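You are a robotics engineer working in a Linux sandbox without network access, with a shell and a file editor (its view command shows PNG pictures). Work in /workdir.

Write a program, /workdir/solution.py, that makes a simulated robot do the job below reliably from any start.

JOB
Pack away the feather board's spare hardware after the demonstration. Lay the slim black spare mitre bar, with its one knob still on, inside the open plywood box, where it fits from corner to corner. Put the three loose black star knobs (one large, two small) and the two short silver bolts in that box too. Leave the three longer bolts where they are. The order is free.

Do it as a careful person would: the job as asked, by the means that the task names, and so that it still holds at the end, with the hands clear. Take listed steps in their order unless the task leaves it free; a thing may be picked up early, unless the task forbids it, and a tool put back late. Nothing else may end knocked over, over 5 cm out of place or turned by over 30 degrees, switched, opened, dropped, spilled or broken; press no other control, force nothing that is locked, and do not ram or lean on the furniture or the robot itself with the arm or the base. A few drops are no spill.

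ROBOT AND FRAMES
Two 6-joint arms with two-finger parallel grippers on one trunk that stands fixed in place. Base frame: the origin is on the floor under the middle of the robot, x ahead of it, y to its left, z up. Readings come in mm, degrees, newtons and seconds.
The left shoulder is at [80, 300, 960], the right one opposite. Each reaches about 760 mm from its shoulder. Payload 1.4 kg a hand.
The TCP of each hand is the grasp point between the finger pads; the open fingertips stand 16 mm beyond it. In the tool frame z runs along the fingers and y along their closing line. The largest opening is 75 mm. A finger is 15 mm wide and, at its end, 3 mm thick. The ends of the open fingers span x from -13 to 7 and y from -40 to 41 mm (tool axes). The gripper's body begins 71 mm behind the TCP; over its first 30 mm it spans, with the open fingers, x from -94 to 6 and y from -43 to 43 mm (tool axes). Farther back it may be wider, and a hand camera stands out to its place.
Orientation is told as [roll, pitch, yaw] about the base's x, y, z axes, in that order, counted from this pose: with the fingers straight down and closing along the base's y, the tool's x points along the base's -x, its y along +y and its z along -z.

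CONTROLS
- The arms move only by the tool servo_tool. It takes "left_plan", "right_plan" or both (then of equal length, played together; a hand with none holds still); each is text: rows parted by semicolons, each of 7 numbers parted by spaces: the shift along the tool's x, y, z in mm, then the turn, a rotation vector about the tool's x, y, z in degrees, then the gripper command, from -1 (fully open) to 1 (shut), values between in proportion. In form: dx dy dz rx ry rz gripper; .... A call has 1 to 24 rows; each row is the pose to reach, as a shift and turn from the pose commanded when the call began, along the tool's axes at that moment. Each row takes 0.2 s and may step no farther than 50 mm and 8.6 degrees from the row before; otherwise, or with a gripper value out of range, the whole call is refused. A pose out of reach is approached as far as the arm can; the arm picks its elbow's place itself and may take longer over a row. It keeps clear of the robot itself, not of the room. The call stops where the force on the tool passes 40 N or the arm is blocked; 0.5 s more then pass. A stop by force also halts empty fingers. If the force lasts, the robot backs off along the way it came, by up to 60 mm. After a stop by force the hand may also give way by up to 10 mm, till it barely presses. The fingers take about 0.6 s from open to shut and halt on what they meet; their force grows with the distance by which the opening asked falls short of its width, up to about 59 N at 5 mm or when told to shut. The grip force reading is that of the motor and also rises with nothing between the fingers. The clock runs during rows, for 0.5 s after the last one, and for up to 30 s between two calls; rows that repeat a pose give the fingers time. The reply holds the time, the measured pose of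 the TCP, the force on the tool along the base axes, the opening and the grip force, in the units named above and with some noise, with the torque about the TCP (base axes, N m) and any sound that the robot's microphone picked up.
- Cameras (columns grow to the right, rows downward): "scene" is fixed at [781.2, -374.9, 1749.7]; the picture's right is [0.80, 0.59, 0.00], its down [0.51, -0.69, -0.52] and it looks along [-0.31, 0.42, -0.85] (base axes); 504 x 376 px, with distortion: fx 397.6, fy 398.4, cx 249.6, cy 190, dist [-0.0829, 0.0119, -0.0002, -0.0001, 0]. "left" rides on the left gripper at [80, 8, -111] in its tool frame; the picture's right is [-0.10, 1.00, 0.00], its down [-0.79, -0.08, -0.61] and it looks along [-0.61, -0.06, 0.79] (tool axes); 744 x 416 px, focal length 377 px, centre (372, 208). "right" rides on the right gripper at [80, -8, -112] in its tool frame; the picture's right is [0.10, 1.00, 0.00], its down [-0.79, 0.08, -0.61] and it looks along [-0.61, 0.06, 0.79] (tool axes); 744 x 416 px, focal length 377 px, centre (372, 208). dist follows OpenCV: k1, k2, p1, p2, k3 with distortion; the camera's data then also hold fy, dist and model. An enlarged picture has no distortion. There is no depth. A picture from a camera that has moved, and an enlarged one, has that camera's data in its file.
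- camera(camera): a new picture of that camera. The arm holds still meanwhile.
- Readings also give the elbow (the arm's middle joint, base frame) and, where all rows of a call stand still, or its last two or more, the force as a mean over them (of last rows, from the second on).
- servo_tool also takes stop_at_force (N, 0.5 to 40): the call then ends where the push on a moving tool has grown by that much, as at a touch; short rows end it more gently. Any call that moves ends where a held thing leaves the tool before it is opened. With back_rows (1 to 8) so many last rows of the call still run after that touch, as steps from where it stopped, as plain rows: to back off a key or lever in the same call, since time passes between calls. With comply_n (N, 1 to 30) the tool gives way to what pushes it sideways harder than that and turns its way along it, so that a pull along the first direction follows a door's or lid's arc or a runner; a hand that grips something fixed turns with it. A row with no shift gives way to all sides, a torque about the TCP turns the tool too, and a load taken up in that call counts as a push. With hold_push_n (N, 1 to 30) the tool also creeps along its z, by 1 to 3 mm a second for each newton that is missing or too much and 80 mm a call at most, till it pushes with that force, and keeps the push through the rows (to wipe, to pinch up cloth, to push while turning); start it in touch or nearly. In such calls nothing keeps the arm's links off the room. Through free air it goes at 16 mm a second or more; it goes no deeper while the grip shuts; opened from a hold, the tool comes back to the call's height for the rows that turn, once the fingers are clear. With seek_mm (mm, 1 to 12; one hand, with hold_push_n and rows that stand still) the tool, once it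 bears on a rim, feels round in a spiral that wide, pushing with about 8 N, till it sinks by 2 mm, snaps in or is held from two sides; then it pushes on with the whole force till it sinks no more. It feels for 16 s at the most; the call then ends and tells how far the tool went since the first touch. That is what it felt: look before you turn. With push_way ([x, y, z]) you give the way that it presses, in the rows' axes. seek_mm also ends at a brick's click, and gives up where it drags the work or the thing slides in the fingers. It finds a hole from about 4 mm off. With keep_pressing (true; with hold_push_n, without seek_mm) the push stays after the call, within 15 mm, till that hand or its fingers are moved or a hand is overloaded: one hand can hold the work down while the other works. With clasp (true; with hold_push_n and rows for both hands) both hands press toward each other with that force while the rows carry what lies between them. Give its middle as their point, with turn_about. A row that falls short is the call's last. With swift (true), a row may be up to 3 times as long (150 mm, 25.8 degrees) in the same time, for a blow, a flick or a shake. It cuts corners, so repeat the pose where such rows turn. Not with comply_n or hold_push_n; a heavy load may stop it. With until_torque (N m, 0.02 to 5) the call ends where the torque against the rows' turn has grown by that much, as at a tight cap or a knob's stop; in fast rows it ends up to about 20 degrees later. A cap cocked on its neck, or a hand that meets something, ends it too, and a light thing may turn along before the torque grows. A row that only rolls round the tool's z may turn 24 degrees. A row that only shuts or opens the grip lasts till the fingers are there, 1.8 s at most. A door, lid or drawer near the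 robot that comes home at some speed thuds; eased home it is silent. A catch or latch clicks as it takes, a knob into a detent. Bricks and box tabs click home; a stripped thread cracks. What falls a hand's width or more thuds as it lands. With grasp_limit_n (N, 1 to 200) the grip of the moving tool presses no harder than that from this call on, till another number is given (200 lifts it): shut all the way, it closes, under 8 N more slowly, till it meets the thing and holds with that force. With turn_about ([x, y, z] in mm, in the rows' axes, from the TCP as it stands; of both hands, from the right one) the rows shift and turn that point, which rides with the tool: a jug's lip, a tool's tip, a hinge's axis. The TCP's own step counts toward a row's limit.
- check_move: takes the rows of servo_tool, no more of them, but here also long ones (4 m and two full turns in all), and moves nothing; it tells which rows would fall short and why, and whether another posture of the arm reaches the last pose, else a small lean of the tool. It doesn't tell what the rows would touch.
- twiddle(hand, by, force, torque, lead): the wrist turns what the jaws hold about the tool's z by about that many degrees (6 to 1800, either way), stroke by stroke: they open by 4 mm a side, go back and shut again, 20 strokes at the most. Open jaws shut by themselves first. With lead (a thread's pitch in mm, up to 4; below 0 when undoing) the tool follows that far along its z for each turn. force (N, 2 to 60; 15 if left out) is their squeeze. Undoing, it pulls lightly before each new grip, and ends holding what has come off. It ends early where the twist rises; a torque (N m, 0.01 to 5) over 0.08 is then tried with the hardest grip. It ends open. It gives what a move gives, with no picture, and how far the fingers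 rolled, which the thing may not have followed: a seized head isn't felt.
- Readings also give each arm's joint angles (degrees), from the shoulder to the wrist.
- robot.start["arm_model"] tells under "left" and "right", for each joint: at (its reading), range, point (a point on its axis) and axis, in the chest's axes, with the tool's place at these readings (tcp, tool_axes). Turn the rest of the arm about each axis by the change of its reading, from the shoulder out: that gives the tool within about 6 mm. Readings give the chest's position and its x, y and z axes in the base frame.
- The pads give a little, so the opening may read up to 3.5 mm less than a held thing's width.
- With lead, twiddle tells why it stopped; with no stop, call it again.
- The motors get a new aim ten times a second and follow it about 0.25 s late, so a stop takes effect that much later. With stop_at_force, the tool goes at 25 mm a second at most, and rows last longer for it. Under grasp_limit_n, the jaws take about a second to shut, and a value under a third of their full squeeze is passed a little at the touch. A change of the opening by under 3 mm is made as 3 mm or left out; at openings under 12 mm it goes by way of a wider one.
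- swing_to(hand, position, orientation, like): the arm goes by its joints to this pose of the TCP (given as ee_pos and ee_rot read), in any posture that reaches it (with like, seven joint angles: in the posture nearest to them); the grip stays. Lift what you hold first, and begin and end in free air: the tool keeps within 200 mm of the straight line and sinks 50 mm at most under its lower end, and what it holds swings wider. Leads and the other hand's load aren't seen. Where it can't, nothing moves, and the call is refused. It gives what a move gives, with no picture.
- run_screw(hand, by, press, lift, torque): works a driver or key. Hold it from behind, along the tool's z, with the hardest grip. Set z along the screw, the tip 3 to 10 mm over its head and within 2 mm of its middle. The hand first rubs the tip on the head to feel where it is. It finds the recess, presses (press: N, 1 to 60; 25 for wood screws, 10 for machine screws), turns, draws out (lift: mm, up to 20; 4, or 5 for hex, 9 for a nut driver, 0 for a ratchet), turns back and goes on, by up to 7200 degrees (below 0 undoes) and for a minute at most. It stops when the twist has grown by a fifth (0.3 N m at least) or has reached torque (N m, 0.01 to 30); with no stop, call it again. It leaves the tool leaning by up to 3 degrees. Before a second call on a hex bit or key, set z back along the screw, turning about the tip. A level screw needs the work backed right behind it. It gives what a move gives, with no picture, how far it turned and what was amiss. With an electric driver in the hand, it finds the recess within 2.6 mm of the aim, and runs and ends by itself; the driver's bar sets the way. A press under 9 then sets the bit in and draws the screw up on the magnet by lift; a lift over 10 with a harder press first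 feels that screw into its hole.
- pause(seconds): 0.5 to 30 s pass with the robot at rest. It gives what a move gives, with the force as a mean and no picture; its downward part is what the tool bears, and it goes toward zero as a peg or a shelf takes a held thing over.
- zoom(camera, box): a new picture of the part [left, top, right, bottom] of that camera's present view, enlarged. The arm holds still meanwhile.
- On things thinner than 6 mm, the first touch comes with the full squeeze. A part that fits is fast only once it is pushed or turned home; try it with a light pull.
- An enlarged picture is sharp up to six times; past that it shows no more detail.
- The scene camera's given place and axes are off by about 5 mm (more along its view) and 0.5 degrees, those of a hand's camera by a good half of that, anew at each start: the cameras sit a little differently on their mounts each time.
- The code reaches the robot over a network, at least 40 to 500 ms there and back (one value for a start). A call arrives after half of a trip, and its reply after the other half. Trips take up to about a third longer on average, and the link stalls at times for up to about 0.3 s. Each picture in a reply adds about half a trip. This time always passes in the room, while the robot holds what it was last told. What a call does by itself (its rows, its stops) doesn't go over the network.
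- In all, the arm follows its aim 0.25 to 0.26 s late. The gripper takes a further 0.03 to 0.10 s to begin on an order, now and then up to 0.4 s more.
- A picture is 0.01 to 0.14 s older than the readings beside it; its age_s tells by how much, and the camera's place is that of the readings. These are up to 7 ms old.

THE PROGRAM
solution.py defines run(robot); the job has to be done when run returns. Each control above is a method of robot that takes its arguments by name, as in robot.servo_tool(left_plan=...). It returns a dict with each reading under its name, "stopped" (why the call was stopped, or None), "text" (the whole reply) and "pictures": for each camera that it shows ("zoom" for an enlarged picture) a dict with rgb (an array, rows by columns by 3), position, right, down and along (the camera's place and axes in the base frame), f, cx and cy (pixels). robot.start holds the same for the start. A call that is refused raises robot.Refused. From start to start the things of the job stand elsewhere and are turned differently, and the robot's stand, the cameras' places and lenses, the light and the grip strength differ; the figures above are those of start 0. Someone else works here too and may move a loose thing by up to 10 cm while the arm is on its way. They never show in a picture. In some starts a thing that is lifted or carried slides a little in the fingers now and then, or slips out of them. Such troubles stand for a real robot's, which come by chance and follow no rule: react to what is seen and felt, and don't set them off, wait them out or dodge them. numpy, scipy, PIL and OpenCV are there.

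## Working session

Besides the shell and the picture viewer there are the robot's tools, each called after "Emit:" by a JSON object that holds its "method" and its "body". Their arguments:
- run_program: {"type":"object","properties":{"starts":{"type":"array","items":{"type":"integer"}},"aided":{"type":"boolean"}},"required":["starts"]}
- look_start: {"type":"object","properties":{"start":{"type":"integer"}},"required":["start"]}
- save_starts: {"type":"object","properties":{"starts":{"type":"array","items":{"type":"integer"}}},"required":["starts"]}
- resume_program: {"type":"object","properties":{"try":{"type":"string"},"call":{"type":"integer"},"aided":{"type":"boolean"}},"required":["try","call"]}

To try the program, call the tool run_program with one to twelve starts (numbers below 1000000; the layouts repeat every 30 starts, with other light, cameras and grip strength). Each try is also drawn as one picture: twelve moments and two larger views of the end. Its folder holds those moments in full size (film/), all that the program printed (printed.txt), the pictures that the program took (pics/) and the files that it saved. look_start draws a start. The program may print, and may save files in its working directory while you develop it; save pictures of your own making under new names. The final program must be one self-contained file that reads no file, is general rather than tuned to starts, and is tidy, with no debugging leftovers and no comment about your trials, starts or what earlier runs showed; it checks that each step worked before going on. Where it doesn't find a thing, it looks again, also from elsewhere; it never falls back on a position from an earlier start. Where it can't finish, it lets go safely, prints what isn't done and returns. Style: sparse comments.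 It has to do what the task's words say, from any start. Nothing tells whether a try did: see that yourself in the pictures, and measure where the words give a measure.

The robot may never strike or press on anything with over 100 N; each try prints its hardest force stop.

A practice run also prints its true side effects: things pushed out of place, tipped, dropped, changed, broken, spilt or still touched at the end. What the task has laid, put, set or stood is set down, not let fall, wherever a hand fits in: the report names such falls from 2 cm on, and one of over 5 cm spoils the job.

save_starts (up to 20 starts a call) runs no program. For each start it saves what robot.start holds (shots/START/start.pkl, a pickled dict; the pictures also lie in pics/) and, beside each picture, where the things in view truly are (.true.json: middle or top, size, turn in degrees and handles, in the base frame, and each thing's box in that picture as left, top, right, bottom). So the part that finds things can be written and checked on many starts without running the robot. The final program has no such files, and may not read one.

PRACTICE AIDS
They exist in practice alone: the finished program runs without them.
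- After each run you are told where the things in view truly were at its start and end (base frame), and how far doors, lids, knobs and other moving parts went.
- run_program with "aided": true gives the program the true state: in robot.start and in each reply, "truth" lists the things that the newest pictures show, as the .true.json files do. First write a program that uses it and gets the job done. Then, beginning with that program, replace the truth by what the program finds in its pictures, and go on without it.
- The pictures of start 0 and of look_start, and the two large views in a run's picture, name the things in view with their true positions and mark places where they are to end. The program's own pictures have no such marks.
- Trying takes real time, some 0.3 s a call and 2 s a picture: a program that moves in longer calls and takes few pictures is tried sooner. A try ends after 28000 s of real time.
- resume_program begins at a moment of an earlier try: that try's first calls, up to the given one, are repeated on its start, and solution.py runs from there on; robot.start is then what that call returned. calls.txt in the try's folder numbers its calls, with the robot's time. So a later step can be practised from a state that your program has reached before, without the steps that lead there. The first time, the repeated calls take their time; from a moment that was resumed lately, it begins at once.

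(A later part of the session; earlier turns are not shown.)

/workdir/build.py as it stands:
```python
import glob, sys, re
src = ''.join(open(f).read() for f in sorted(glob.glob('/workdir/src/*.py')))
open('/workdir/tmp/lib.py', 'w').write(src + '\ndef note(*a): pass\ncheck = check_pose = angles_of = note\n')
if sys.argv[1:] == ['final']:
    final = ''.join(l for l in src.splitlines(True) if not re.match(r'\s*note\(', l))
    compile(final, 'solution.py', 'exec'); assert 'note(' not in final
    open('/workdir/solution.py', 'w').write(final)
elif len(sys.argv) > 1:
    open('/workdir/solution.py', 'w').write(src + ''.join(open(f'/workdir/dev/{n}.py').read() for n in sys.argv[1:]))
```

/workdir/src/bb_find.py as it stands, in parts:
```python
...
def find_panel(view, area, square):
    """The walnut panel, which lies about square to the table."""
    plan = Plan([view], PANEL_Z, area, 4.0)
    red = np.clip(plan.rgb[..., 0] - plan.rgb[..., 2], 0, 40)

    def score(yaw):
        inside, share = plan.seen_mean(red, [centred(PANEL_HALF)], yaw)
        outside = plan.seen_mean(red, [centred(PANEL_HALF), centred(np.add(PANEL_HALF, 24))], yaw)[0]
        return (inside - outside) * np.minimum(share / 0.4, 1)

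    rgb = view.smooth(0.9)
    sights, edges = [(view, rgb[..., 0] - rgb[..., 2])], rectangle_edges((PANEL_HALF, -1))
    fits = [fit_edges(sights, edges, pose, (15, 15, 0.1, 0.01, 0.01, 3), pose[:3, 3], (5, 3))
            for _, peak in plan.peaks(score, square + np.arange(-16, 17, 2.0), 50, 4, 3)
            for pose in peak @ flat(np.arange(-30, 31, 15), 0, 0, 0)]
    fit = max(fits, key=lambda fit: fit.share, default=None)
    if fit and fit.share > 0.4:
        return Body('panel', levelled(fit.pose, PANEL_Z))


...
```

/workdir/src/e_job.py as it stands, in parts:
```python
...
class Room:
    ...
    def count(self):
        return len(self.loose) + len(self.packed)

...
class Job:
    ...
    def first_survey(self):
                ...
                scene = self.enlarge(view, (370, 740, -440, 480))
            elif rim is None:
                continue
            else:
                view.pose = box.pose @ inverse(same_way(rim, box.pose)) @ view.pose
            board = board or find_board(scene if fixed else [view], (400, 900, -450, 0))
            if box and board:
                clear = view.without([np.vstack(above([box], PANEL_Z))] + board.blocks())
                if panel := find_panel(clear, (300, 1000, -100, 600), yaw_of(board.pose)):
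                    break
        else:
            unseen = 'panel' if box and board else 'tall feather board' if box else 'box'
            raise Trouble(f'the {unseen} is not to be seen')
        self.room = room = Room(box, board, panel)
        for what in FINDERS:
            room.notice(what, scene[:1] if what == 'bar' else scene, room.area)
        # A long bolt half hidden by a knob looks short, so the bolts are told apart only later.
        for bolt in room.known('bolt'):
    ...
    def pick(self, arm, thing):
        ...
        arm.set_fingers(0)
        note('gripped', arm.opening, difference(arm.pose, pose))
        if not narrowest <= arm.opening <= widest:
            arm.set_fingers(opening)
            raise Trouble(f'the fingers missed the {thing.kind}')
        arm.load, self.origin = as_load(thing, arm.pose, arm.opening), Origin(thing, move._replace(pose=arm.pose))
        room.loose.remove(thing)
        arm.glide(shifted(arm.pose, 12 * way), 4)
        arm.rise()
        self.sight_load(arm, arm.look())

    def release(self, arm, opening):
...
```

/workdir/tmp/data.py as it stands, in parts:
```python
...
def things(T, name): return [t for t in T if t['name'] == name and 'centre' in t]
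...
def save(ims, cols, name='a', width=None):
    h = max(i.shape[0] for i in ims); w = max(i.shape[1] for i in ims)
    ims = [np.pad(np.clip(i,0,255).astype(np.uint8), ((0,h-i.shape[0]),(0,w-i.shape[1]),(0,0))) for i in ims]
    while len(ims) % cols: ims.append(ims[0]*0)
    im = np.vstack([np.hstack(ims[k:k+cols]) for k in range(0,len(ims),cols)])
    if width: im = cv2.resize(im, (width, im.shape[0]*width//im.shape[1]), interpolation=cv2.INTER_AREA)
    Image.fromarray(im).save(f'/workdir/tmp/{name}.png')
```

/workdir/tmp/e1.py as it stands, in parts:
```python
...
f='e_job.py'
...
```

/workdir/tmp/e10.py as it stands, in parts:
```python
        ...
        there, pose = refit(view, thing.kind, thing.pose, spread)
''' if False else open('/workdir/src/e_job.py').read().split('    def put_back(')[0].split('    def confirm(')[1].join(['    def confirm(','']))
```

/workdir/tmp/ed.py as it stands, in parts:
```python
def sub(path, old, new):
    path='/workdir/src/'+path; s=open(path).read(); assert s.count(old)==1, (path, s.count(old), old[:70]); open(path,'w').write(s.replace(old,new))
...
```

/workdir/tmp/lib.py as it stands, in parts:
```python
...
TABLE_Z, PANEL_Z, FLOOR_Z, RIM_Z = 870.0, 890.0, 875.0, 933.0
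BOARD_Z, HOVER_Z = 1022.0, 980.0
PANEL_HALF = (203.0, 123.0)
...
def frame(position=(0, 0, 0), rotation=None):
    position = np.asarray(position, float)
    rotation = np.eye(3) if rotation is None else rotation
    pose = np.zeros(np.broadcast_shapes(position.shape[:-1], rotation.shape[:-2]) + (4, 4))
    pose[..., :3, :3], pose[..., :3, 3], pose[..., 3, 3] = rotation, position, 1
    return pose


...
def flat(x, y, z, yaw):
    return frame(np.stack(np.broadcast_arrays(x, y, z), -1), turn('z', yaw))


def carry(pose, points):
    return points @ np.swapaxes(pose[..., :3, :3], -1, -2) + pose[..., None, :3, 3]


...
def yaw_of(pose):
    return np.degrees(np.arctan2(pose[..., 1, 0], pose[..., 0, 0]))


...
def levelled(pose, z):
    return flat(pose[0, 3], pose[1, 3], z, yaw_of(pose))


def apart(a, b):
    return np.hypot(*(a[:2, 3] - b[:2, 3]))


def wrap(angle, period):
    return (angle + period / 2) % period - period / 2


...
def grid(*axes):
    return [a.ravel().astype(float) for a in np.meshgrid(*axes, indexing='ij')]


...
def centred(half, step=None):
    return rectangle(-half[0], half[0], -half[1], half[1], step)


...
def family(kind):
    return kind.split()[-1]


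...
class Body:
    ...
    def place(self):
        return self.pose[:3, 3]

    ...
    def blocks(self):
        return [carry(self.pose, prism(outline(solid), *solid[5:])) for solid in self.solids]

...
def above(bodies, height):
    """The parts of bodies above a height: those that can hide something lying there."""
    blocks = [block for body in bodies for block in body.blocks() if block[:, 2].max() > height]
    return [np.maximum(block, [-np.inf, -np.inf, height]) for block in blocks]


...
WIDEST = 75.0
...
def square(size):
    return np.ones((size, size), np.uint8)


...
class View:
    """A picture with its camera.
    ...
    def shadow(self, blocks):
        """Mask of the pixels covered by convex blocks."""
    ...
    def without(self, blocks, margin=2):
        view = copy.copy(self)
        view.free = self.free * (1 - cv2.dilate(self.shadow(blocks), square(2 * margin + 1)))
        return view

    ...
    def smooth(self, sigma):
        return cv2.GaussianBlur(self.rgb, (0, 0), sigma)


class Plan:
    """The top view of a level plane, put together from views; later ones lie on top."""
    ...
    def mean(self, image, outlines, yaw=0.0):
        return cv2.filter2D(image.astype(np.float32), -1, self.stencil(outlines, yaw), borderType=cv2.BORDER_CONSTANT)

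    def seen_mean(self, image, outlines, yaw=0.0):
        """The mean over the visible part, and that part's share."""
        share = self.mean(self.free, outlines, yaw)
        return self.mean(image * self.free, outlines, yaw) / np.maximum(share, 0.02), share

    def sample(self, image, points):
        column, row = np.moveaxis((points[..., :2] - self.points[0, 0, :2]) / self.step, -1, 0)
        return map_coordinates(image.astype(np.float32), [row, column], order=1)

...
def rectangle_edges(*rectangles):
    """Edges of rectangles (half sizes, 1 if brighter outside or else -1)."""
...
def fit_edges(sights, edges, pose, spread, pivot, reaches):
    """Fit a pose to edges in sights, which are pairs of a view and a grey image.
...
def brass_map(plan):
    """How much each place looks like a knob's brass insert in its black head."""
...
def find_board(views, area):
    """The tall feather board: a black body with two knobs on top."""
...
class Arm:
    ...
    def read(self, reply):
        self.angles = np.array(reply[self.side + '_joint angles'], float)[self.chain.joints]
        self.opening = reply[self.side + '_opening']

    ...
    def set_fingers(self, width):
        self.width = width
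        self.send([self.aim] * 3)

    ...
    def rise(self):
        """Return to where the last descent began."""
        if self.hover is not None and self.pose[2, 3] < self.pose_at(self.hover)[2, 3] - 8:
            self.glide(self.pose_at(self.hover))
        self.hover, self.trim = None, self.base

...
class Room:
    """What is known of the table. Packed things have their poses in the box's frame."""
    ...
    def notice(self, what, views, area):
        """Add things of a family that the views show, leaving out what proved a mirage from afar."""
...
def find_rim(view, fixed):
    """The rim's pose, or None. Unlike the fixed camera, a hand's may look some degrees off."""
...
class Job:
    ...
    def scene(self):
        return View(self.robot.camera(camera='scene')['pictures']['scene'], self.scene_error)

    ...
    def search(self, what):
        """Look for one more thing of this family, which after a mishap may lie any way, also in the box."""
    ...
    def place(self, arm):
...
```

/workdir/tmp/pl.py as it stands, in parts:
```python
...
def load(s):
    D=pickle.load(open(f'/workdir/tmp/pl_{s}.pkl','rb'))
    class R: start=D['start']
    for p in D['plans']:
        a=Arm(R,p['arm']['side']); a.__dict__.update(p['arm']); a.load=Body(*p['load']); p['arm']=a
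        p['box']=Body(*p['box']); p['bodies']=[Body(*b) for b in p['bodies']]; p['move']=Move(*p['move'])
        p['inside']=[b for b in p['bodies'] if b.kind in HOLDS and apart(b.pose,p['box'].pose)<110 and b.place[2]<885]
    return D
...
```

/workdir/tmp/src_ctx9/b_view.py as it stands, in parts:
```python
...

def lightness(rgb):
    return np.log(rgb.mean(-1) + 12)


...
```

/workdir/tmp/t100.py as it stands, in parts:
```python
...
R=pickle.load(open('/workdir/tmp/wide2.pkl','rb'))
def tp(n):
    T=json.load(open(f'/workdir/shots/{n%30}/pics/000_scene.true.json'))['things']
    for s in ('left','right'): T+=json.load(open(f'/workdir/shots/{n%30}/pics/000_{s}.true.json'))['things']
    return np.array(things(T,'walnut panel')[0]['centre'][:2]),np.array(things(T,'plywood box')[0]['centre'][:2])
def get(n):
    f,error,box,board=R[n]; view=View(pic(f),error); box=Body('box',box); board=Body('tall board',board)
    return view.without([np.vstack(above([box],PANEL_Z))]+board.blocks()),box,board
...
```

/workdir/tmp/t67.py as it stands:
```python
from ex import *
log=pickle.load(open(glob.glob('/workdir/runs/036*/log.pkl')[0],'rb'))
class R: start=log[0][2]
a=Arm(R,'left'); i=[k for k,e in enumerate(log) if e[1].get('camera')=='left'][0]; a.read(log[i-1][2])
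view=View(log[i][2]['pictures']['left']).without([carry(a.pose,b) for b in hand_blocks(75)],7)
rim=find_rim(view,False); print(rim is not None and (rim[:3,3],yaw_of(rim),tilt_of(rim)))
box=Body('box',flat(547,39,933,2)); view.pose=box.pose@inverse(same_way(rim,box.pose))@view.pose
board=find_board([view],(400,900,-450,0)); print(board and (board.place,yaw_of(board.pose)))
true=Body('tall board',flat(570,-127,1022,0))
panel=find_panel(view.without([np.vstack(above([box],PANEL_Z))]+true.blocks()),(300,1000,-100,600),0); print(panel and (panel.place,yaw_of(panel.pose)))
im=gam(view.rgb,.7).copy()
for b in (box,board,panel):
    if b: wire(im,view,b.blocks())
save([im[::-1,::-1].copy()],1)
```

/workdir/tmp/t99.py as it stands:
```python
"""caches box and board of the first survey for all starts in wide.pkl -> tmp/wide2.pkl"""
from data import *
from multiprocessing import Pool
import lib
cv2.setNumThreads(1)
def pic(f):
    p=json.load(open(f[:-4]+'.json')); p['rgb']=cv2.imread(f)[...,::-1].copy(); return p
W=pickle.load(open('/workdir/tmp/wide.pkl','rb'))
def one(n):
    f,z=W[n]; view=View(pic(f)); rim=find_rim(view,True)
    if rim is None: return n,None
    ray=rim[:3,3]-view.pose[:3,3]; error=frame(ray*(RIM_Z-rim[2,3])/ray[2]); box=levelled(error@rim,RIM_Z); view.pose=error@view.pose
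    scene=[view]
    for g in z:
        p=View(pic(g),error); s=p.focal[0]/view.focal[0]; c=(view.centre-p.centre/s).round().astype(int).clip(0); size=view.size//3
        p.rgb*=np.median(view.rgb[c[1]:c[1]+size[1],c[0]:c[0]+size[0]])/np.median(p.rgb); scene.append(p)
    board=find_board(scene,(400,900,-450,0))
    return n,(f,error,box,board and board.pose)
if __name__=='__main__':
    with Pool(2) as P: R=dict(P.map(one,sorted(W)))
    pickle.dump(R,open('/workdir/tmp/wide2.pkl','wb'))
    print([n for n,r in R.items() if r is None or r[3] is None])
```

```bash
cd /workdir/tmp && cat > t103.py <<'EOF'
"""colour cast, brightness, noise and blur of the cameras over all known starts"""
from t100 import *
import os
rows=[]
def stats(im):
    im=im.astype(np.float32); g=im.mean(-1); m=(g>25)&(g<200)
    lr=np.log((im[...,0]+1)/(im[...,2]+1))[m]; lg=np.log((im[...,1]+1)/np.sqrt((im[...,0]+1)*(im[...,2]+1)))[m]
    hp=g-cv2.GaussianBlur(g,(0,0),1.0); 
    gx=np.abs(np.diff(g,axis=1)); gx3=np.abs(g[:,4:]-g[:,:-4])
    return np.median(g),np.percentile(lr,35),np.median(lg),1.48*np.median(np.abs(hp[m])),np.percentile(gx,99.5)/np.percentile(gx3,99.5)
for d in sorted(glob.glob('/workdir/shots/*')):
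    rows.append((int(os.path.basename(d)),*[v for s in ('scene','left','right') for v in stats(cv2.imread(f'{d}/pics/000_{s}.png')[...,::-1])]))
have={r[0] for r in rows}
for n in R:
    if n not in have:
        d=os.path.dirname(R[n][0]); rows.append((n,*[v for s in ('scene','left','right') for v in stats(cv2.imread(f'{d}/000_{s}.png')[...,::-1])]))
A=np.array(rows); np.save('/workdir/tmp/cams.npy',A); print(len(A))
for k,nm in enumerate(['light','R/B','G','noise','sharp']*3):
    c=A[:,k+1]; o=c.argsort(); print(['scene','left','right'][k//5],nm,np.percentile(c,[0,5,50,95,100]),'low',A[o[:3],0].astype(int),'high',A[o[-3:],0].astype(int))
print(A[A[:,0]==248],A[A[:,0]==106],sep='\n')
EOF
python3 t103.py
```

```text
178
scene light [ 61.    71.67  83.    99.72 126.  ] low [ 46 228  77] high [12 13 67]
scene R/B [-0.09  0.    0.12  0.22  0.3 ] low [262 425  84] high [237 446 106]
scene G [-0.06 -0.04 -0.02  0.01  0.02] low [459 103   8] high [439  21  41]
scene noise [0.99 1.19 1.69 2.5  3.03] low [447  46  14] high [ 24  38 440]
scene sharp [0.39 0.4  0.49 0.59 0.61] low [420 219 103] high [440  19 451]
left light [28.67 44.28 61.5  81.   91.  ] low [ 24  17 214] high [223 426 413]
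left R/B [-0.08  0.01  0.12  0.25  0.43] low [418  15 408] high [ 80 116  27]
left G [-0.06 -0.04 -0.01  0.01  0.02] low [ 27 425 116] high [119 110 416]
left noise [0.65 0.69 1.11 2.03 2.12] low [220 424  15] high [ 67 212 407]
left sharp [0.3  0.32 0.38 0.45 0.48] low [117 433 439] high [ 52  12 232]
right light [ 50.33  58.57  80.83 109.33 144.  ] low [214 438 437] high [299 219 119]
right R/B [-0.02  0.    0.12  0.24  0.34] low [408 213 238] high [436  22 237]
right G [-0.06 -0.03 -0.01  0.01  0.03] low [103 257 120] high [329 224  30]
right noise [0.6  0.67 1.07 1.92 2.05] low [ 34 110  64] high [419 450 258]
right sharp [0.27 0.3  0.37 0.48 0.51] low [214  34 228] high [ 56 329 416]
[[248.    78.33   0.21  -0.03   1.77   0.46  65.     0.12  -0.02   1.29   0.42  80.     0.22  -0.02   1.29   0.39]]
[[106.    93.67   0.3    0.01   1.47   0.51  74.67   0.16   0.01   0.87   0.32 108.33   0.18   0.01   1.8    0.39]]
```

```bash
cd /workdir/tmp && cat > t104.py <<'EOF'
from t100 import *
import os
def tint(rgb): return np.log((rgb[..., 0] + 25) / (rgb[..., 2] + 25))
def fp(view, area, square):
    plan = Plan([view], PANEL_Z, area, 4.0)
    t = tint(plan.rgb)
    red = np.clip(t, *np.percentile(t[plan.free], [20, 80]))
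    def score(yaw):
        inside, share = plan.seen_mean(red, [centred(PANEL_HALF)], yaw)
        outside, so = plan.seen_mean(red, [centred(PANEL_HALF), centred(np.add(PANEL_HALF, 24))], yaw)
        return (inside - outside) * np.minimum(share / 0.4, 1)*(so>0.2)
    rgb = view.smooth(0.9); d=rgb[..., 0] - rgb[..., 2]
    peaks=plan.peaks(score, square + np.arange(-16, 17, 2.0), 50, 0.02, 3); res=[]
    for image in (d, 0.75*d+50*tint(rgb), d-0.1*rgb[...,2]):
        sights, edges = [(view, image)], rectangle_edges((PANEL_HALF, -1)); out=[]
        for v, peak in peaks:
            for pose in peak @ flat(np.arange(-30, 31, 15), 0, 0, 0):
                out.append((v,fit_edges(sights, edges, pose, (15, 15, 0.1, 0.01, 0.01, 3), pose[:3, 3], (5, 3))))
        res.append(out)
    return res
def one(job):
    n,cast=job
    P,B=tp(n)
    if cast is None:
        view=View(pic(f'/workdir/shots/{n}/pics/000_scene.png')); rim=find_rim(view,True)
        if rim is None or np.hypot(*(rim[:2,3]-B))>30: print('rim fails',n); return None
        ray=rim[:3,3]-view.pose[:3,3]; error=frame(ray*(RIM_Z-rim[2,3])/ray[2]); box=Body('box',levelled(error@rim,RIM_Z)); view.pose=error@view.pose
        board=Body('tall board',flat(*(P+box.place[:2]-B-[57,435]),BOARD_Z,0)); view=view.without([np.vstack(above([box],PANEL_Z))]+board.blocks())
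    else:
        view,box,board=get(n); view.rgb=np.clip(view.rgb*np.exp([cast/2,0,-cast/2]).astype(np.float32),0,255)
    P=P+box.place[:2]-B
    return job,[np.array([(v,f.share,f.count,*(f.pose[:2,3]-P),wrap(yaw_of(f.pose)+2,180)) for v,f in out]) for out in fp(view,(300,1000,board.place[1]+220,board.place[1]+650),yaw_of(board.pose))]
if __name__=='__main__':
    jobs=[(n,c) for n in sorted(R) for c in (0,0.12,-0.12)]+[(n,None) for n in range(400,460)]
    with Pool(2) as Pl: O=[o for o in Pl.map(one,jobs) if o]
    pickle.dump(O,open('/workdir/tmp/o104.pkl','wb'))
    for var in range(3):
        b=np.array([o[1][var][o[1][var][:,1].argmax()] for o in O])
        print(var,'share min %.2f p10 %.2f'%(b[:,1].min(),np.percentile(b[:,1],10)),'peak min %.3f'%b[:,0].min(),'err max',np.abs(b[:,3:]).max(0),'\n  >8:',[(O[i][0],b[i,3:5].round().tolist()) for i in np.flatnonzero(np.hypot(b[:,3],b[:,4])>9)][:25],'\n  low',[O[i][0] for i in np.flatnonzero(b[:,1]<0.42)])
EOF
time python3 t104.py
```

```text
0 share min 0.14 p10 0.57 peak min 0.045 err max [120.12  61.32  10.72] 
  >8: [((1, -0.12), [26.0, -0.0]), ((6, 0.12), [-11.0, 0.0]), ((14, 0.12), [-14.0, -0.0]), ((18, 0.12), [-10.0, -0.0]), ((35, -0.12), [41.0, -5.0]), ((63, 0.12), [-12.0, -0.0]), ((77, -0.12), [5.0, -61.0]), ((84, -0.12), [-2.0, -15.0]), ((85, 0.12), [-22.0, 1.0]), ((108, -0.12), [120.0, -5.0]), ((120, -0.12), [38.0, 1.0]), ((121, 0.12), [-14.0, 0.0]), ((213, -0.12), [44.0, -6.0]), ((225, 0.12), [-19.0, 2.0]), ((227, 0.12), [-16.0, 0.0]), ((236, -0.12), [46.0, -1.0]), ((248, 0), [-19.0, 0.0]), ((248, 0.12), [-18.0, 0.0]), ((262, 0.12), [-10.0, 0.0]), ((267, -0.12), [68.0, 9.0]), ((417, None), [-12.0, -1.0]), ((427, None), [-21.0, 1.0]), ((430, None), [5.0, 15.0]), ((458, None), [-13.0, -0.0])] 
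  low [(1, -0.12), (34, -0.12), (46, -0.12), (77, -0.12), (84, -0.12), (103, -0.12), (108, -0.12), (120, -0.12), (213, -0.12), (217, -0.12), (236, -0.12), (257, -0.12), (267, -0.12), (430, None)]
1 share min 0.24 p10 0.59 peak min 0.057 err max [64.04 20.55  2.57] 
  >8: [((1, -0.12), [15.0, -0.0]), ((6, 0.12), [-11.0, 0.0]), ((15, -0.12), [-0.0, 10.0]), ((18, 0.12), [-10.0, -1.0]), ((63, 0.12), [-12.0, -1.0]), ((108, -0.12), [-9.0, 1.0]), ((121, 0.12), [-14.0, 1.0]), ((213, -0.12), [43.0, -7.0]), ((227, 0.12), [-17.0, 0.0]), ((236, -0.12), [15.0, 1.0]), ((248, 0.12), [-18.0, -0.0]), ((257, -0.12), [-11.0, 0.0]), ((267, -0.12), [64.0, 8.0]), ((430, None), [4.0, 21.0])] 
  low [(34, -0.12), (77, -0.12), (217, -0.12), (236, -0.12), (257, -0.12), (267, -0.12), (430, None)]
2 share min 0.14 p10 0.41 peak min 0.040 err max [250.44  61.86  10.79] 
  >8: [((0, -0.12), [-15.0, -7.0]), ((1, 0), [28.0, -1.0]), ((1, -0.12), [16.0, 4.0]), ((9, -0.12), [37.0, -1.0]), ((12, -0.12), [-11.0, -7.0]), ((13, -0.12), [-38.0, 21.0]), ((15, -0.12), [-34.0, 7.0]), ((18, 0.12), [-9.0, -1.0]), ((34, -0.12), [107.0, 4.0]), ((35, -0.12), [233.0, -16.0]), ((36, -0.12), [-6.0, -8.0]), ((37, -0.12), [-15.0, 2.0]), ((43, -0.12), [-1.0, 22.0]), ((47, -0.12), [16.0, 1.0]), ((52, -0.12), [43.0, -5.0]), ((76, -0.12), [-20.0, -8.0]), ((77, 0), [4.0, -13.0]), ((77, -0.12), [6.0, -62.0]), ((81, -0.12), [-7.0, -10.0]), ((83, -0.12), [-8.0, -5.0]), ((84, -0.12), [-3.0, -16.0]), ((102, -0.12), [-10.0, -0.0]), ((104, -0.12), [-12.0, 0.0]), ((105, -0.12), [-26.0, 4.0]), ((108, 0), [48.0, -1.0])] 
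  low [(9, -0.12), (10, -0.12), (15, -0.12), (22, -0.12), (34, -0.12), (35, -0.12), (43, -0.12), (47, -0.12), (52, -0.12), (76, -0.12), (77, 0), (77, -0.12), (84, 0), (84, -0.12), (103, -0.12), (108, 0), (108, -0.12), (112, -0.12), (113, -0.12), (119, -0.12), (120, -0.12), (210, -0.12), (213, -0.12), (216, -0.12), (217, -0.12), (224, -0.12), (228, -0.12), (231, -0.12), (236, 0), (236, -0.12), (257, -0.12), (258, -0.12), (267, 0), (267, -0.12), (269, -0.12), (359, -0.12), (420, None), (425, None), (430, None), (455, None)]
real	2m54.307s
user	5m25.447s
sys	0m2.498s
```

```bash
cd /workdir/tmp && python3 - <<'EOF'
s=open('t104.py').read()
s=s.replace("rgb = view.smooth(0.9); d=rgb[..., 0] - rgb[..., 2]","rgb = view.smooth(0.9); cast=np.median(tint(rgb)); b1=rgb[...,0]-rgb[...,2]*np.exp(1.3*cast-0.13); b2=rgb[...,0]-rgb[...,2]*np.exp(1.3*cast-0.19)")
s=s.replace("(d, 0.75*d+50*tint(rgb), d-0.1*rgb[...,2])","(b1, 0.75*b1+50*tint(rgb), 0.75*b2+50*tint(rgb))")
open('t104.py','w').write(s)
EOF
time python3 t104.py
```

```text
0 share min 0.51 p10 0.67 peak min 0.050 err max [28.85  5.45  1.21] 
  >8: [((1, 0.12), [29.0, -1.0]), ((262, 0), [-10.0, 1.0]), ((262, 0.12), [-10.0, 1.0]), ((418, None), [-13.0, -2.0])] 
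  low []
1 share min 0.27 p10 0.65 peak min 0.055 err max [28.75 19.86  2.44] 
  >8: [((1, 0.12), [29.0, -1.0]), ((106, 0), [9.0, -3.0]), ((106, -0.12), [9.0, -3.0]), ((262, 0.12), [-10.0, 0.0]), ((430, None), [5.0, 20.0]), ((453, None), [9.0, -6.0])] 
  low [(430, None)]
2 share min 0.28 p10 0.67 peak min 0.054 err max [29.12 17.48  1.74] 
  >8: [((1, 0.12), [29.0, -1.0]), ((14, 0.12), [-15.0, -0.0]), ((106, 0.12), [9.0, -2.0]), ((262, 0), [-10.0, 1.0]), ((262, 0.12), [-11.0, 0.0]), ((262, -0.12), [-9.0, 0.0]), ((418, None), [-13.0, -3.0]), ((430, None), [4.0, 17.0])] 
  low [(430, None)]
real	3m1.065s
user	5m37.352s
sys	0m2.103s
```

```bash
cd /workdir && cat tmp/ed.py && python3 - <<'EOF'
import sys; sys.path.insert(0,'tmp')
def rep(f,a,b):
    s=open(f).read(); assert s.count(a)==1,(f,a,s.count(a)); open(f,'w').write(s.replace(a,b))
rep('src/b_view.py','''def lightness(rgb):''','''def redness(rgb):
    return np.log((rgb[..., 0] + 25) / (rgb[..., 2] + 25))


def lightness(rgb):''')
rep('src/bb_find.py','''    """The walnut panel, which lies about square to the table."""
    plan = Plan([view], PANEL_Z, area, 4.0)
    red = np.clip(plan.rgb[..., 0] - plan.rgb[..., 2], 0, 40)
''','''    """The walnut panel, which is redder than the table and lies about square to it."""
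    plan = Plan([view], PANEL_Z, area, 4.0)
    if not plan.free.any():
        return None
    red = np.clip(redness(plan.rgb), *np.percentile(redness(plan.rgb[plan.free]), [20, 80]))
''')
rep('src/bb_find.py','''        outside = plan.seen_mean(red, [centred(PANEL_HALF), centred(np.add(PANEL_HALF, 24))], yaw)[0]
        return (inside - outside) * np.minimum(share / 0.4, 1)

    rgb = view.smooth(0.9)
    sights, edges = [(view, rgb[..., 0] - rgb[..., 2])], rectangle_edges((PANEL_HALF, -1))
''','''        outside, margin = plan.seen_mean(red, [centred(PANEL_HALF), centred(np.add(PANEL_HALF, 24))], yaw)
        return (inside - outside) * np.minimum(share / 0.4, 1) * (margin > 0.2)

    rgb = view.smooth(0.9)
    cast = np.exp(1.3 * np.median(redness(rgb)) - 0.13)
    sights, edges = [(view, rgb[..., 0] - cast * rgb[..., 2])], rectangle_edges((PANEL_HALF, -1))
''')
rep('src/bb_find.py','square + np.arange(-16, 17, 2.0), 50, 4, 3)','square + np.arange(-16, 17, 2.0), 50, 0.02, 3)')
rep('src/e_job.py','''                if panel := find_panel(clear, (300, 1000, -100, 600), yaw_of(board.pose)):
''','''                beyond_box = (300, 1000, board.place[1] + 220, board.place[1] + 650)
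                if panel := find_panel(clear, beyond_box, yaw_of(board.pose)):
''')
rep('src/e_job.py','''                if arm:
                    arm.rise()
                    if arm.load and not keep:''','''                elif arm and arm.hover is not None:
                    # Something may be wedged between the open fingers.
                    arm.set_fingers(min(arm.opening + 12, WIDEST))
                if arm:
                    arm.rise()
                    if arm.load and not keep:''')
EOF
python3 build.py; grep -v '   step' runs/057_start248/notes.txt | cut -c1-170 | awk -F'[][]' '$2>500' | grep -E 'TROUBLE|grasp|aim|touched' | head -40; ls tmp/t67.py
```

```text
def sub(path, old, new):
    path='/workdir/src/'+path; s=open(path).read(); assert s.count(old)==1, (path, s.count(old), old[:70]); open(path,'w').write(s.replace(old,new))
def cut(path, a, b, new):
    path='/workdir/src/'+path; s=open(path).read(); i=s.index(a); j=s.index(b,i) if b else len(s); open(path,'w').write(s[:i]+new+s[j:])
[510] grasp short bolt [524.  80. 870.] yaw -90 err [ 12.  -22.6] true yaw 179 tilt 95 z [884.0, 904.0] cost 3 [-75.  27.   1.] 35.65 [23.5]
[517] TROUBLE the fingers do not get down beside the short bolt
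[522] grasp short bolt [524.  80. 870.] yaw 108 err [ 13.  -20.6] true yaw -166 tilt 96 z [884.0, 904.0] cost 3 [-65.  26.  -0.] 35.53 [23.2]
[525] aim [-10.  -10.6   0. ] 6.0 [514.  70. 870.] yaw 114 err [  3.  -31.2] true yaw -166 tilt 96 z [884.0, 904.0]
[531] TROUBLE the fingers do not get down beside the short bolt
[537] grasp short bolt [ 507. -232.  870.] yaw -99 err [  5.  -13.6] true yaw -180 tilt 95 z [865.0, 884.0] cost 6 [66. 22. -0.] 33.25 [33.8]
[540] aim [1.4 7.6 0. ] -6.0 [ 508. -224.  870.] yaw -105 err [ 6.4 -6. ] true yaw -180 tilt 95 z [865.0, 884.0]
[548] touched [ 0.1 -0.9 -2.6 -0.1 -0.3 -0.3]
[573] grasp short bolt [524.  80. 870.] yaw 105 err [ 13.  -20.6] true yaw -166 tilt 96 z [884.0, 904.0] cost 3 [-70.  26.  -1.] 36.27 [22.]
[576] aim [-12.4 -22.2   0. ] 12.0 [512.  58. 870.] yaw 117
[576] TROUBLE the short bolt has moved
[587] grasp short bolt [531. 114. 870.] yaw 111 err [20.  12.8] true yaw -166 tilt 96 z [884.0, 904.0] cost 42 [109.  40. -20.] 27.15 [6.9]
[596] TROUBLE the fingers do not get down beside the short bolt
[607] grasp short bolt [526.  77. 870.] yaw 117 err [ 18.8 -23.2] true yaw -148 tilt 95 z [887.0, 901.0] cost 4 [-62.  25.  -0.] 33.46 [26.4]
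[611] aim [ -7.  -23.6   0. ] 12.0 [519.  53. 870.] yaw 129
[611] TROUBLE the short bolt has moved
[627] TROUBLE the short bolt is not where it was seen
[644] grasp short bolt [524.  73. 870.] yaw -66 err [ 17.2 -26.8] true yaw -148 tilt 95 z [887.0, 901.0] cost 3 [-69.  27.   1.] 30.84 [30.5]
[647] aim [-11.4 -18.2   0. ] 9.0 [513.  55. 870.] yaw -57
[647] TROUBLE the short bolt has moved
[658] grasp short bolt [526. 112. 870.] yaw 114 err [19.2 11.6] true yaw -148 tilt 95 z [887.0, 901.0] cost 47 [108.  43. -21.] 30.57 [9.3]
[666] TROUBLE the fingers do not get down beside the short bolt
[675] grasp short bolt [518.  78. 870.] yaw 111 err [ 11.6 -22.4] true yaw -148 tilt 95 z [887.0, 901.0] cost 3 [-66.  25.   0.] 34.77 [24.2]
[678] aim [-17.  -14.6   0. ] 9.0 [501.  63. 870.] yaw -60 err [ -5.4 -37. ] true yaw -148 tilt 95 z [887.0, 901.0]
[678] TROUBLE the short bolt has moved
[689] grasp short bolt [530. 109. 870.] yaw 114 err [24.   8.8] true yaw -148 tilt 95 z [887.0, 901.0] cost 53 [ 99.  26. -26.] 32.45 [6.]
[692] aim [-29.   -7.8   0. ] 21.0 [501. 101. 870.] yaw -45 err [-5.  1.] true yaw -148 tilt 95 z [887.0, 901.0]
[692] TROUBLE the short bolt has moved
[701] grasp short bolt [520.  78. 870.] yaw -66 err [ 14. -22.] true yaw -148 tilt 95 z [887.0, 901.0] cost 2 [-60.  24.  -1.] 29.47 [26.5]
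[704] aim [-10.4 -18.6   0. ] 24.0 [510.  59. 870.] yaw 138
[704] TROUBLE the short bolt has moved
tmp/t67.py
```

```bash
cd /workdir/tmp && cat > t105.py <<'EOF'
"""first survey with the cast and brightness set to the extremes"""
from t100 import *
import lib
lib.note=lambda *a:None
W=pickle.load(open('/workdir/tmp/wide.pkl','rb'))
def one(job):
    n,cast,light=job; f,z=W[n]; p=pic(f); im=p['rgb'].astype(np.float32); g=im.mean(-1); m=(g>25)&(g<200)
    c=cast-np.percentile(np.log((im[...,0]+1)/(im[...,2]+1))[m],35) if cast is not None else 0
    gain=(np.exp([c/2,0,-c/2])*(light/np.median(g) if light else 1)).astype(np.float32)
    def V(f,e=np.eye(4)):
        v=View(pic(f),e); v.rgb=np.clip(v.rgb*gain,0,255); return v
    T=[]
    for s in ('scene','left','right'): T+=json.load(open(f'/workdir/shots/{n%30}/pics/000_{s}.true.json'))['things']
    P,B=tp(n); view=V(f); rim=find_rim(view,True)
    if rim is None or np.hypot(*(rim[:2,3]-B))>30: return job,['rim']
    ray=rim[:3,3]-view.pose[:3,3]; error=frame(ray*(RIM_Z-rim[2,3])/ray[2]); box=Body('box',levelled(error@rim,RIM_Z)); view.pose=error@view.pose
    off=box.place[:2]-B; scene=[view]
    for g in z:
        p=V(g,error); s=p.focal[0]/view.focal[0]; c=(view.centre-p.centre/s).round().astype(int).clip(0); size=view.size//3
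        p.rgb*=np.median(view.rgb[c[1]:c[1]+size[1],c[0]:c[0]+size[0]])/np.median(p.rgb); scene.append(p)
    board=find_board(scene,(400,900,-450,0))
    if not board or np.hypot(*(board.place[:2]-off-P+[57,435]))>15: return job,['board',board and (board.place[:2]-off-P+[57,435]).round()]
    clear=view.without([np.vstack(above([box],PANEL_Z))]+board.blocks())
    panel=find_panel(clear,(300,1000,board.place[1]+220,board.place[1]+650),yaw_of(board.pose))
    if not panel or np.hypot(*(panel.place[:2]-off-P))>15: return job,['panel',panel and (panel.place[:2]-off-P).round()]
    room=Room(box,board,panel); bad=[]
    for what in ('bar','knob'): room.notice(what,scene[:1] if what=='bar' else scene,room.area)
    names={'bar':'spare mitre bar','large knob':'large star knob','small knob':'small four-lobed knob'}
    for t in room.loose:
        d=[np.hypot(*(t.place[:2]-off-x['centre'][:2])) for k in names if family(k)==family(t.kind) for x in things(T,names[k])]
        if min(d)>15: bad.append(('false',t.kind,t.place.round().tolist()))
    if len(room.loose)<4: bad.append(('only',[t.kind for t in room.loose]))
    return job,bad
if __name__=='__main__':
    jobs=[(n,*c) for n in sorted(W) for c in ((0.3,120),(-0.09,120),(0.3,62),(-0.09,62))]
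    with Pool(2) as Pl:
        for job,bad in Pl.imap(one,jobs):
            if bad: print(job,bad,flush=True)
EOF
timeout 570 python3 t105.py > o105.txt 2>&1; wc -l o105.txt; cut -c1-140 o105.txt | head -60
```

```text
45 o105.txt
(1, 0.3, 120) ['panel', array([25., -1.])]
(1, -0.09, 62) ['panel', None]
(3, -0.09, 62) ['panel', None]
(5, -0.09, 62) ['panel', None]
(9, 0.3, 120) ['panel', array([36., -6.])]
(10, -0.09, 62) ['panel', None]
(11, -0.09, 62) ['panel', None]
(13, -0.09, 62) ['panel', None]
(14, 0.3, 120) [('only', ['bar', 'small knob', 'large knob'])]
(14, -0.09, 120) [('only', ['bar', 'small knob', 'large knob'])]
(14, 0.3, 62) [('only', ['bar', 'large knob', 'small knob'])]
(14, -0.09, 62) ['panel', None]
(15, 0.3, 120) ['panel', array([ -2., -35.])]
(15, -0.09, 120) ['panel', array([ -2., -32.])]
(22, 0.3, 120) ['board', array([276., 125.])]
(22, -0.09, 120) ['board', array([275., 133.])]
(22, -0.09, 62) ['panel', None]
(30, -0.09, 62) ['panel', None]
(32, 0.3, 120) [('only', ['bar', 'small knob', 'small knob'])]
(32, -0.09, 62) ['panel', None]
(33, -0.09, 62) ['panel', None]
(34, -0.09, 62) ['panel', None]
(41, 0.3, 120) [('only', ['bar', 'small knob', 'large knob'])]
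(41, -0.09, 120) [('only', ['bar', 'small knob', 'large knob'])]
(41, 0.3, 62) [('only', ['bar', 'small knob', 'large knob'])]
(41, -0.09, 62) ['panel', None]
(42, 0.3, 120) [('only', ['bar', 'small knob', 'large knob'])]
(42, -0.09, 120) [('only', ['bar', 'small knob', 'large knob'])]
(42, 0.3, 62) [('only', ['bar', 'large knob', 'small knob'])]
(42, -0.09, 62) [('only', ['bar', 'large knob', 'small knob'])]
(43, -0.09, 62) ['panel', None]
(47, -0.09, 62) ['panel', None]
(62, -0.09, 62) ['panel', None]
(63, -0.09, 120) [('only', ['bar', 'small knob', 'large knob'])]
(63, -0.09, 62) ['panel', None]
(67, -0.09, 120) [('only', ['bar', 'large knob', 'small knob'])]
(67, 0.3, 62) ['panel', None]
(67, -0.09, 62) ['panel', None]
(76, 0.3, 120) ['panel', array([  2., -37.])]
(77, -0.09, 120) ['board', array([-113., -195.])]
(101, 0.3, 120) ['panel', array([  3., -39.])]
(102, -0.09, 62) ['panel', None]
(103, 0.3, 120) ['panel', array([ -3., -41.])]
(106, -0.09, 62) ['panel', None]
(107, -0.09, 62) ['panel', None]
```

```bash
cd /workdir/tmp && cat > t106.py <<'EOF'
from t100 import *
def aug(n,cast,light):
    view,box,board=get(n); im=view.rgb; g=im.mean(-1); m=(g>25)&(g<200)
    c=cast-np.percentile(np.log((im[...,0]+1)/(im[...,2]+1))[m],35) if cast is not None else 0
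    view.rgb=np.clip(im*(np.exp([c/2,0,-c/2])*(light/np.median(g) if light else 1)).astype(np.float32),0,255)
    return view,box,board
if __name__=='__main__':
  ims=[]
  for n,c,l in ((15,.3,120),(76,.3,120),(9,.3,120),(1,.3,120),(3,-.09,62)):
    view,box,board=aug(n,c,l); P,B=tp(n); P=P+box.place[:2]-B
    plan=Plan([view],PANEL_Z,(P[0]-300,P[0]+300,P[1]-220,P[1]+220),2.0)
    cast = np.exp(1.3 * np.median(redness(view.rgb)) - 0.13)
    red=plan.rgb[...,0]-cast*plan.rgb[...,2]
    a=plan.rgb*(0.4+0.6*plan.free[...,None]); b=np.dstack([np.clip(red*2.5+40,0,255)]*3)*plan.free[...,None]; c=np.dstack([np.clip((redness(plan.rgb)-np.log(cast))*400+40,0,255)]*3)*plan.free[...,None]
    cv2.putText(a,str(n),(5,20),0,.7,(255,255,0),2)
    ims.append(np.vstack([a,b,c]))
  save(ims,len(ims))
EOF
python3 t106.py
```

```text
(no output)
```

View /workdir/tmp/a.png

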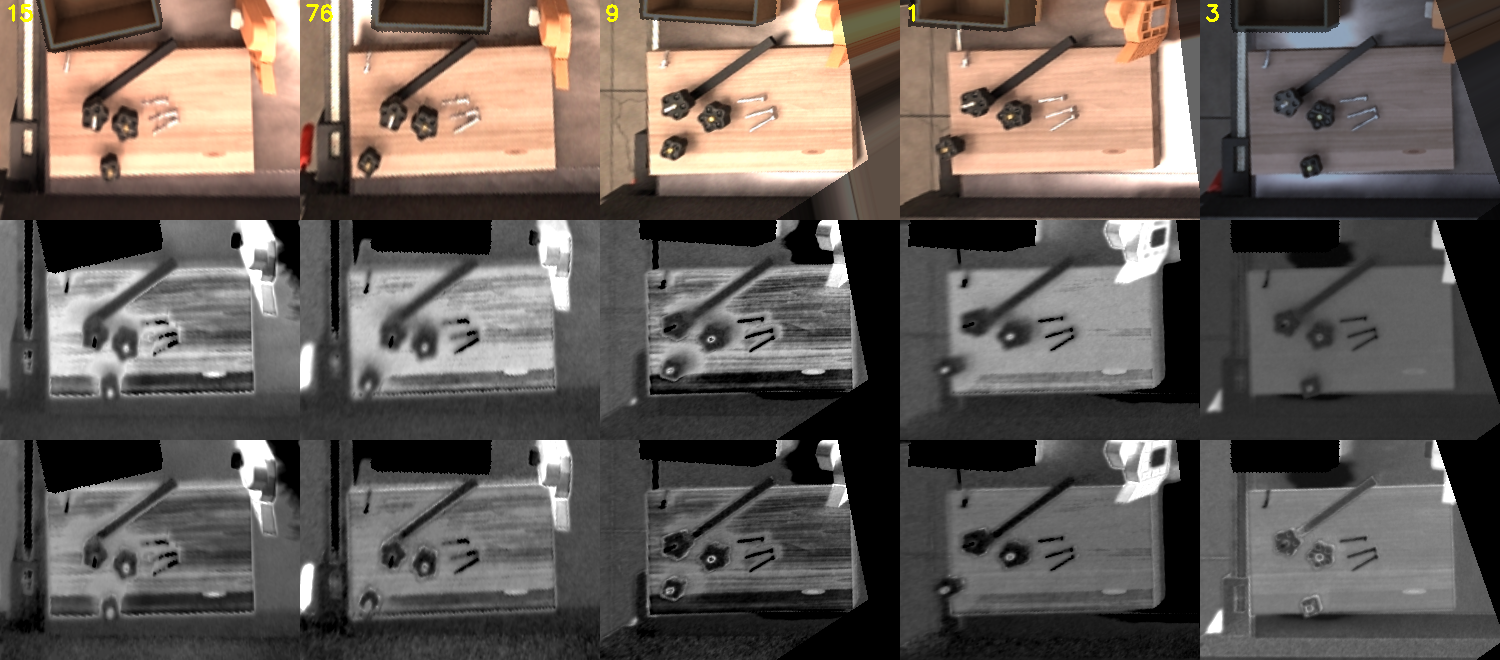

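```bash
cd /workdir/tmp && python3 - <<'EOF'
from ed import *
sub('bb_find.py','''    cast = np.exp(1.3 * np.median(redness(rgb)) - 0.13)
    sights, edges = [(view, rgb[..., 0] - cast * rgb[..., 2])], rectangle_edges((PANEL_HALF, -1))
''','''    cast, gain = np.exp(1.3 * np.median(redness(rgb)) - 0.13), 220 / (np.percentile(plan.rgb[plan.free, 0], 80) + 10)
    sights, edges = [(view, gain * (rgb[..., 0] - cast * rgb[..., 2]))], rectangle_edges((PANEL_HALF, -1))
''')
EOF
cd .. && python3 build.py && cd tmp && cat > t107.py <<'EOF'
from t106 import *
def one(job):
    n,c,l=job; view,box,board=aug(n,c,l); P,B=tp(n); P=P+box.place[:2]-B
    p=find_panel(view,(300,1000,board.place[1]+220,board.place[1]+650),yaw_of(board.pose))
    return job,p and (p.place[:2]-P).round()
if __name__=='__main__':
    jobs=[(n,*c) for c in ((None,None),(.3,None),(-.09,None),(.3,60),(-.09,60)) for n in sorted(R)]
    with Pool(2) as Pl: print([o for o in Pl.map(one,jobs) if o[1] is None or np.hypot(*o[1])>9])
EOF
time python3 t107.py
```

```text
[((262, None, None), array([-10.,   1.])), ((1, 0.3, None), array([28., -1.])), ((262, 0.3, None), array([-11.,   0.])), ((262, -0.09, None), array([-10.,   1.])), ((14, 0.3, 60), array([-14.,  -0.])), ((262, 0.3, 60), array([-10.,   1.])), ((262, -0.09, 60), array([-10.,   1.]))]
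real	1m32.497s
user	3m0.740s
sys	0m0.863s
```

```bash
cd /workdir/tmp && cat > t108.py <<'EOF'
"""margins of the board finder"""
from t100 import *
W=pickle.load(open('/workdir/tmp/wide.pkl','rb'))
def one(n):
    f,error,box,board=R[n]; view=View(pic(f),error); views=[view]
    for g in W[n][1]:
        p=View(pic(g),error); s=p.focal[0]/view.focal[0]; c=(view.centre-p.centre/s).round().astype(int).clip(0); size=view.size//3
        p.rgb*=np.median(view.rgb[c[1]:c[1]+size[1],c[0]:c[0]+size[0]])/np.median(p.rgb); views.append(p)
    wide, plan = views[0], Plan(views, BOARD_Z, (400,900,-450,0), 1.0)
    light, brass, rated = lightness(wide.rgb), brass_map(plan), []
    brass_near = cv2.dilate(brass, square(5))
    for v, spot in plan.peaks(lambda _: brass, [0], 20, 0.3, 12):
        for yaw, along in zip(*grid(np.arange(-12, 13, 1.5), (0, -200))):
            b = Body('tall board', flat(*spot[:3, 3], yaw) @ frame((along, 0, 0)))
            inside = wide.shadow(b.blocks())
            if inside.sum() > 1000:
                beside = cv2.dilate(inside, square(9)) - inside
                knobs = plan.sample(brass_near, carry(b.pose, np.array([[0.0, 0, 0], [200, 0, 0]])))
                rated.append((light[beside > 0].mean() - light[inside > 0].mean() - light[inside > 0].std()+ 0.2 * knobs.clip(0, 0.8).sum() - 0.012 * abs(yaw) + 0.0001 * along, v, apart(b.pose,board)))
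    r=np.array(rated); g=r[r[:,2]<12]; w=r[(r[:,2]>25)&(r[:,1]>.45)]
    return n,g[:,0].max(),g[:,1].max(),w[:,0].max() if len(w) else -9
if __name__=='__main__':
    with Pool(2) as Pl: A=np.array(Pl.map(one,sorted(R)))
    print('margin',A[(A[:,1]-A[:,3]).argsort()[:6]]); print('brass',A[A[:,2].argsort()[:6]]); print('value',A[A[:,1].argsort()[:4]])
EOF
time python3 t108.py
```

```text
margin [[ 22.     0.37   0.99   0.16]
 [107.     0.61   1.18   0.4 ]
 [235.     0.62   1.14   0.4 ]
 [ 37.     0.57   1.23   0.32]
 [231.     0.6    1.13   0.34]
 [ 15.     0.47   1.39   0.21]]
brass [[ 22.     0.37   0.99   0.16]
 [ 43.     0.54   1.05   0.08]
 [114.     0.54   1.09   0.25]
 [218.     0.59   1.09   0.29]
 [225.     0.59   1.12   0.29]
 [231.     0.6    1.13   0.34]]
value [[359.     0.34   1.36  -0.37]
 [ 22.     0.37   0.99   0.16]
 [ 77.     0.38   1.29   0.11]
 [ 34.     0.42   1.15   0.06]]
real	0m34.861s
user	1m2.971s
sys	0m4.523s
```

```bash
cd /workdir && python3 - <<'EOF'
import glob,re,numpy as np
rows={}
for f in sorted(glob.glob('runs/0[45]*/notes.txt')):
    kind=None
    for l in open(f):
        m=re.search(r'placing (bar|large knob|small knob|short bolt) cost (\d+) \[.*?\] \[(.*?)\]',l)
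        if m: kind=m.group(1); z=float(m.group(3).split()[2])
        m=re.search(r'\] down \[(.*?)\]',l)
        if m and kind: rows.setdefault(kind,[]).append((float(m.group(1).split()[2]),z+58,f[5:17]))
for k,r in rows.items():
    d=np.array([x[0] for x in r]); print(k,len(r),np.percentile(d,[0,10,50,90,100]).round(1),[(x[0],round(x[1]),x[2]) for x in r if x[0]>6])
EOF
```

```text
bar 27 [-11.   -3.8  -1.8   0.7   8.4] [(8.4, 4, '040_start234')]
large knob 28 [-7.3 -3.  -1.2  1.8  4.9] []
small knob 65 [-8.9 -4.  -0.4 27.8 46.2] [(25.1, 1, '055_start239'), (29.0, 1, '055_start239'), (45.3, 2, '055_start239'), (30.4, 1, '055_start269'), (28.7, 1, '055_start269'), (25.8, 1, '055_start269'), (26.4, 0, '055_start269'), (45.3, 2, '055_start269'), (46.2, 0, '055_start269'), (33.5, 1, '055_start269'), (7.5, 1, '055_start269'), (24.2, 1, '055_start299'), (6.9, 1, '056_start329'), (9.3, 3, '057_start267')]
short bolt 52 [-7.7 -4.8 -2.4  1.5  5.5] []
```

```bash
cd /workdir && python3 build.py rec main
```

```text
(no output)
```

Emit:
{"method": "run_program", "body": {"starts": [248], "aided": true}}

```text
start 248: the program ran to its end; ended at 504 s after 290 calls; force stops 0; side effects: none; picture: runs/061_start248/film.png
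truly, at the start (base frame, mm): spare mitre bar middle [639.0, 127.0, 918.0], turned 144.0 degrees; plywood box top [608.0, -63.0, 875.0], turned -88.0 degrees; large star knob middle [627.0, 210.0, 905.0], turned 110.0 degrees; plywood box middle [608.0, -63.0, 901.0], turned -88.0 degrees; small four-lobed knob middle [628.0, -335.0, 883.0], turned 156.0 degrees; small four-lobed knob middle [570.0, 309.0, 903.0], turned 30.0 degrees; short hex bolt middle [512.0, 103.0, 894.0], turned 179.0 degrees; short hex bolt middle [502.0, -218.0, 874.0], turned -180.0 degrees; threaded star knob middle [568.0, 178.0, 918.0], turned 144.0 degrees; tall board far knob middle [620.0, -227.0, 1013.0], turned to 0.0 degrees (shut 0.0, open 270.0); walnut panel middle [677.0, 208.0, 880.0], turned 88.0 degrees; hex bolt middle [685.0, 183.0, 894.0], turned -94.0 degrees; hex bolt middle [702.0, 210.0, 894.0], turned -102.0 degrees; hex bolt middle [708.0, 230.0, 894.0], turned -116.0 degrees; tall board side knob middle [725.0, -204.0, 930.0], turned to 0.0 degrees (shut 0.0, open 270.0); plywood board middle [644.0, 553.0, 879.0], turned 90.0 degrees
truly, at the end (base frame, mm): spare mitre bar middle [616.0, -71.0, 903.0], turned 131.0 degrees; plywood box top [609.0, -63.0, 875.0], turned -88.0 degrees; large star knob middle [643.0, -37.0, 890.0], turned 123.0 degrees; plywood box middle [609.0, -63.0, 901.0], turned -88.0 degrees; small four-lobed knob middle [575.0, -80.0, 888.0], turned 137.0 degrees; small four-lobed knob middle [605.0, -125.0, 888.0], turned -68.0 degrees; short hex bolt middle [638.0, 6.0, 879.0], turned -92.0 degrees; short hex bolt middle [627.0, 17.0, 880.0], turned 114.0 degrees; fence lock lever middle [327.0, 438.0, 772.0], turned to -0.0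 degrees (shut 0.0, open 70.0); tall board far knob middle [620.0, -227.0, 1013.0], turned to 0.0 degrees (shut 0.0, open 270.0); plywood board middle [644.0, 553.0, 879.0], turned 90.0 degrees
truly, parts that move: tall board far knob turns from 0 (shut) to 270 (open) degrees: 0 at the start, 0 to 0 on the way, 0 at the end; tall board side knob turns from 0 (shut) to 270 (open) degrees: 0 at the start, 0 to 0 on the way, 0 at the end; tall board comb slides from 0 (shut) to 9 (open) mm: 0 at the start, 0 to 0 on the way, 0 at the end; hold-down arm turns from 0 (shut) to 60 (open) degrees: -0 at the start, -0 to -0 on the way, -0 at the end; tall board near knob turns from 0 (shut) to 270 (open) degrees: 0 at the start, 0 to 0 on the way, 0 at the end; fence lock lever turns from 0 (shut) to 70 (open) degrees: -0 at the start, -0 to -0 on the way, -0 at the end; small board magnet knob turns from 0 (shut) to 180 (open) degrees: -0 at the start, -0 to -0 on the way, -0 at the end; rip fence slides from -90 (shut) to 360 (open) mm: 0 at the start, 0 to 0 on the way, 0 at the end
Setback: the small knob has moved
The bar, three knobs and two short bolts are in the box.
```

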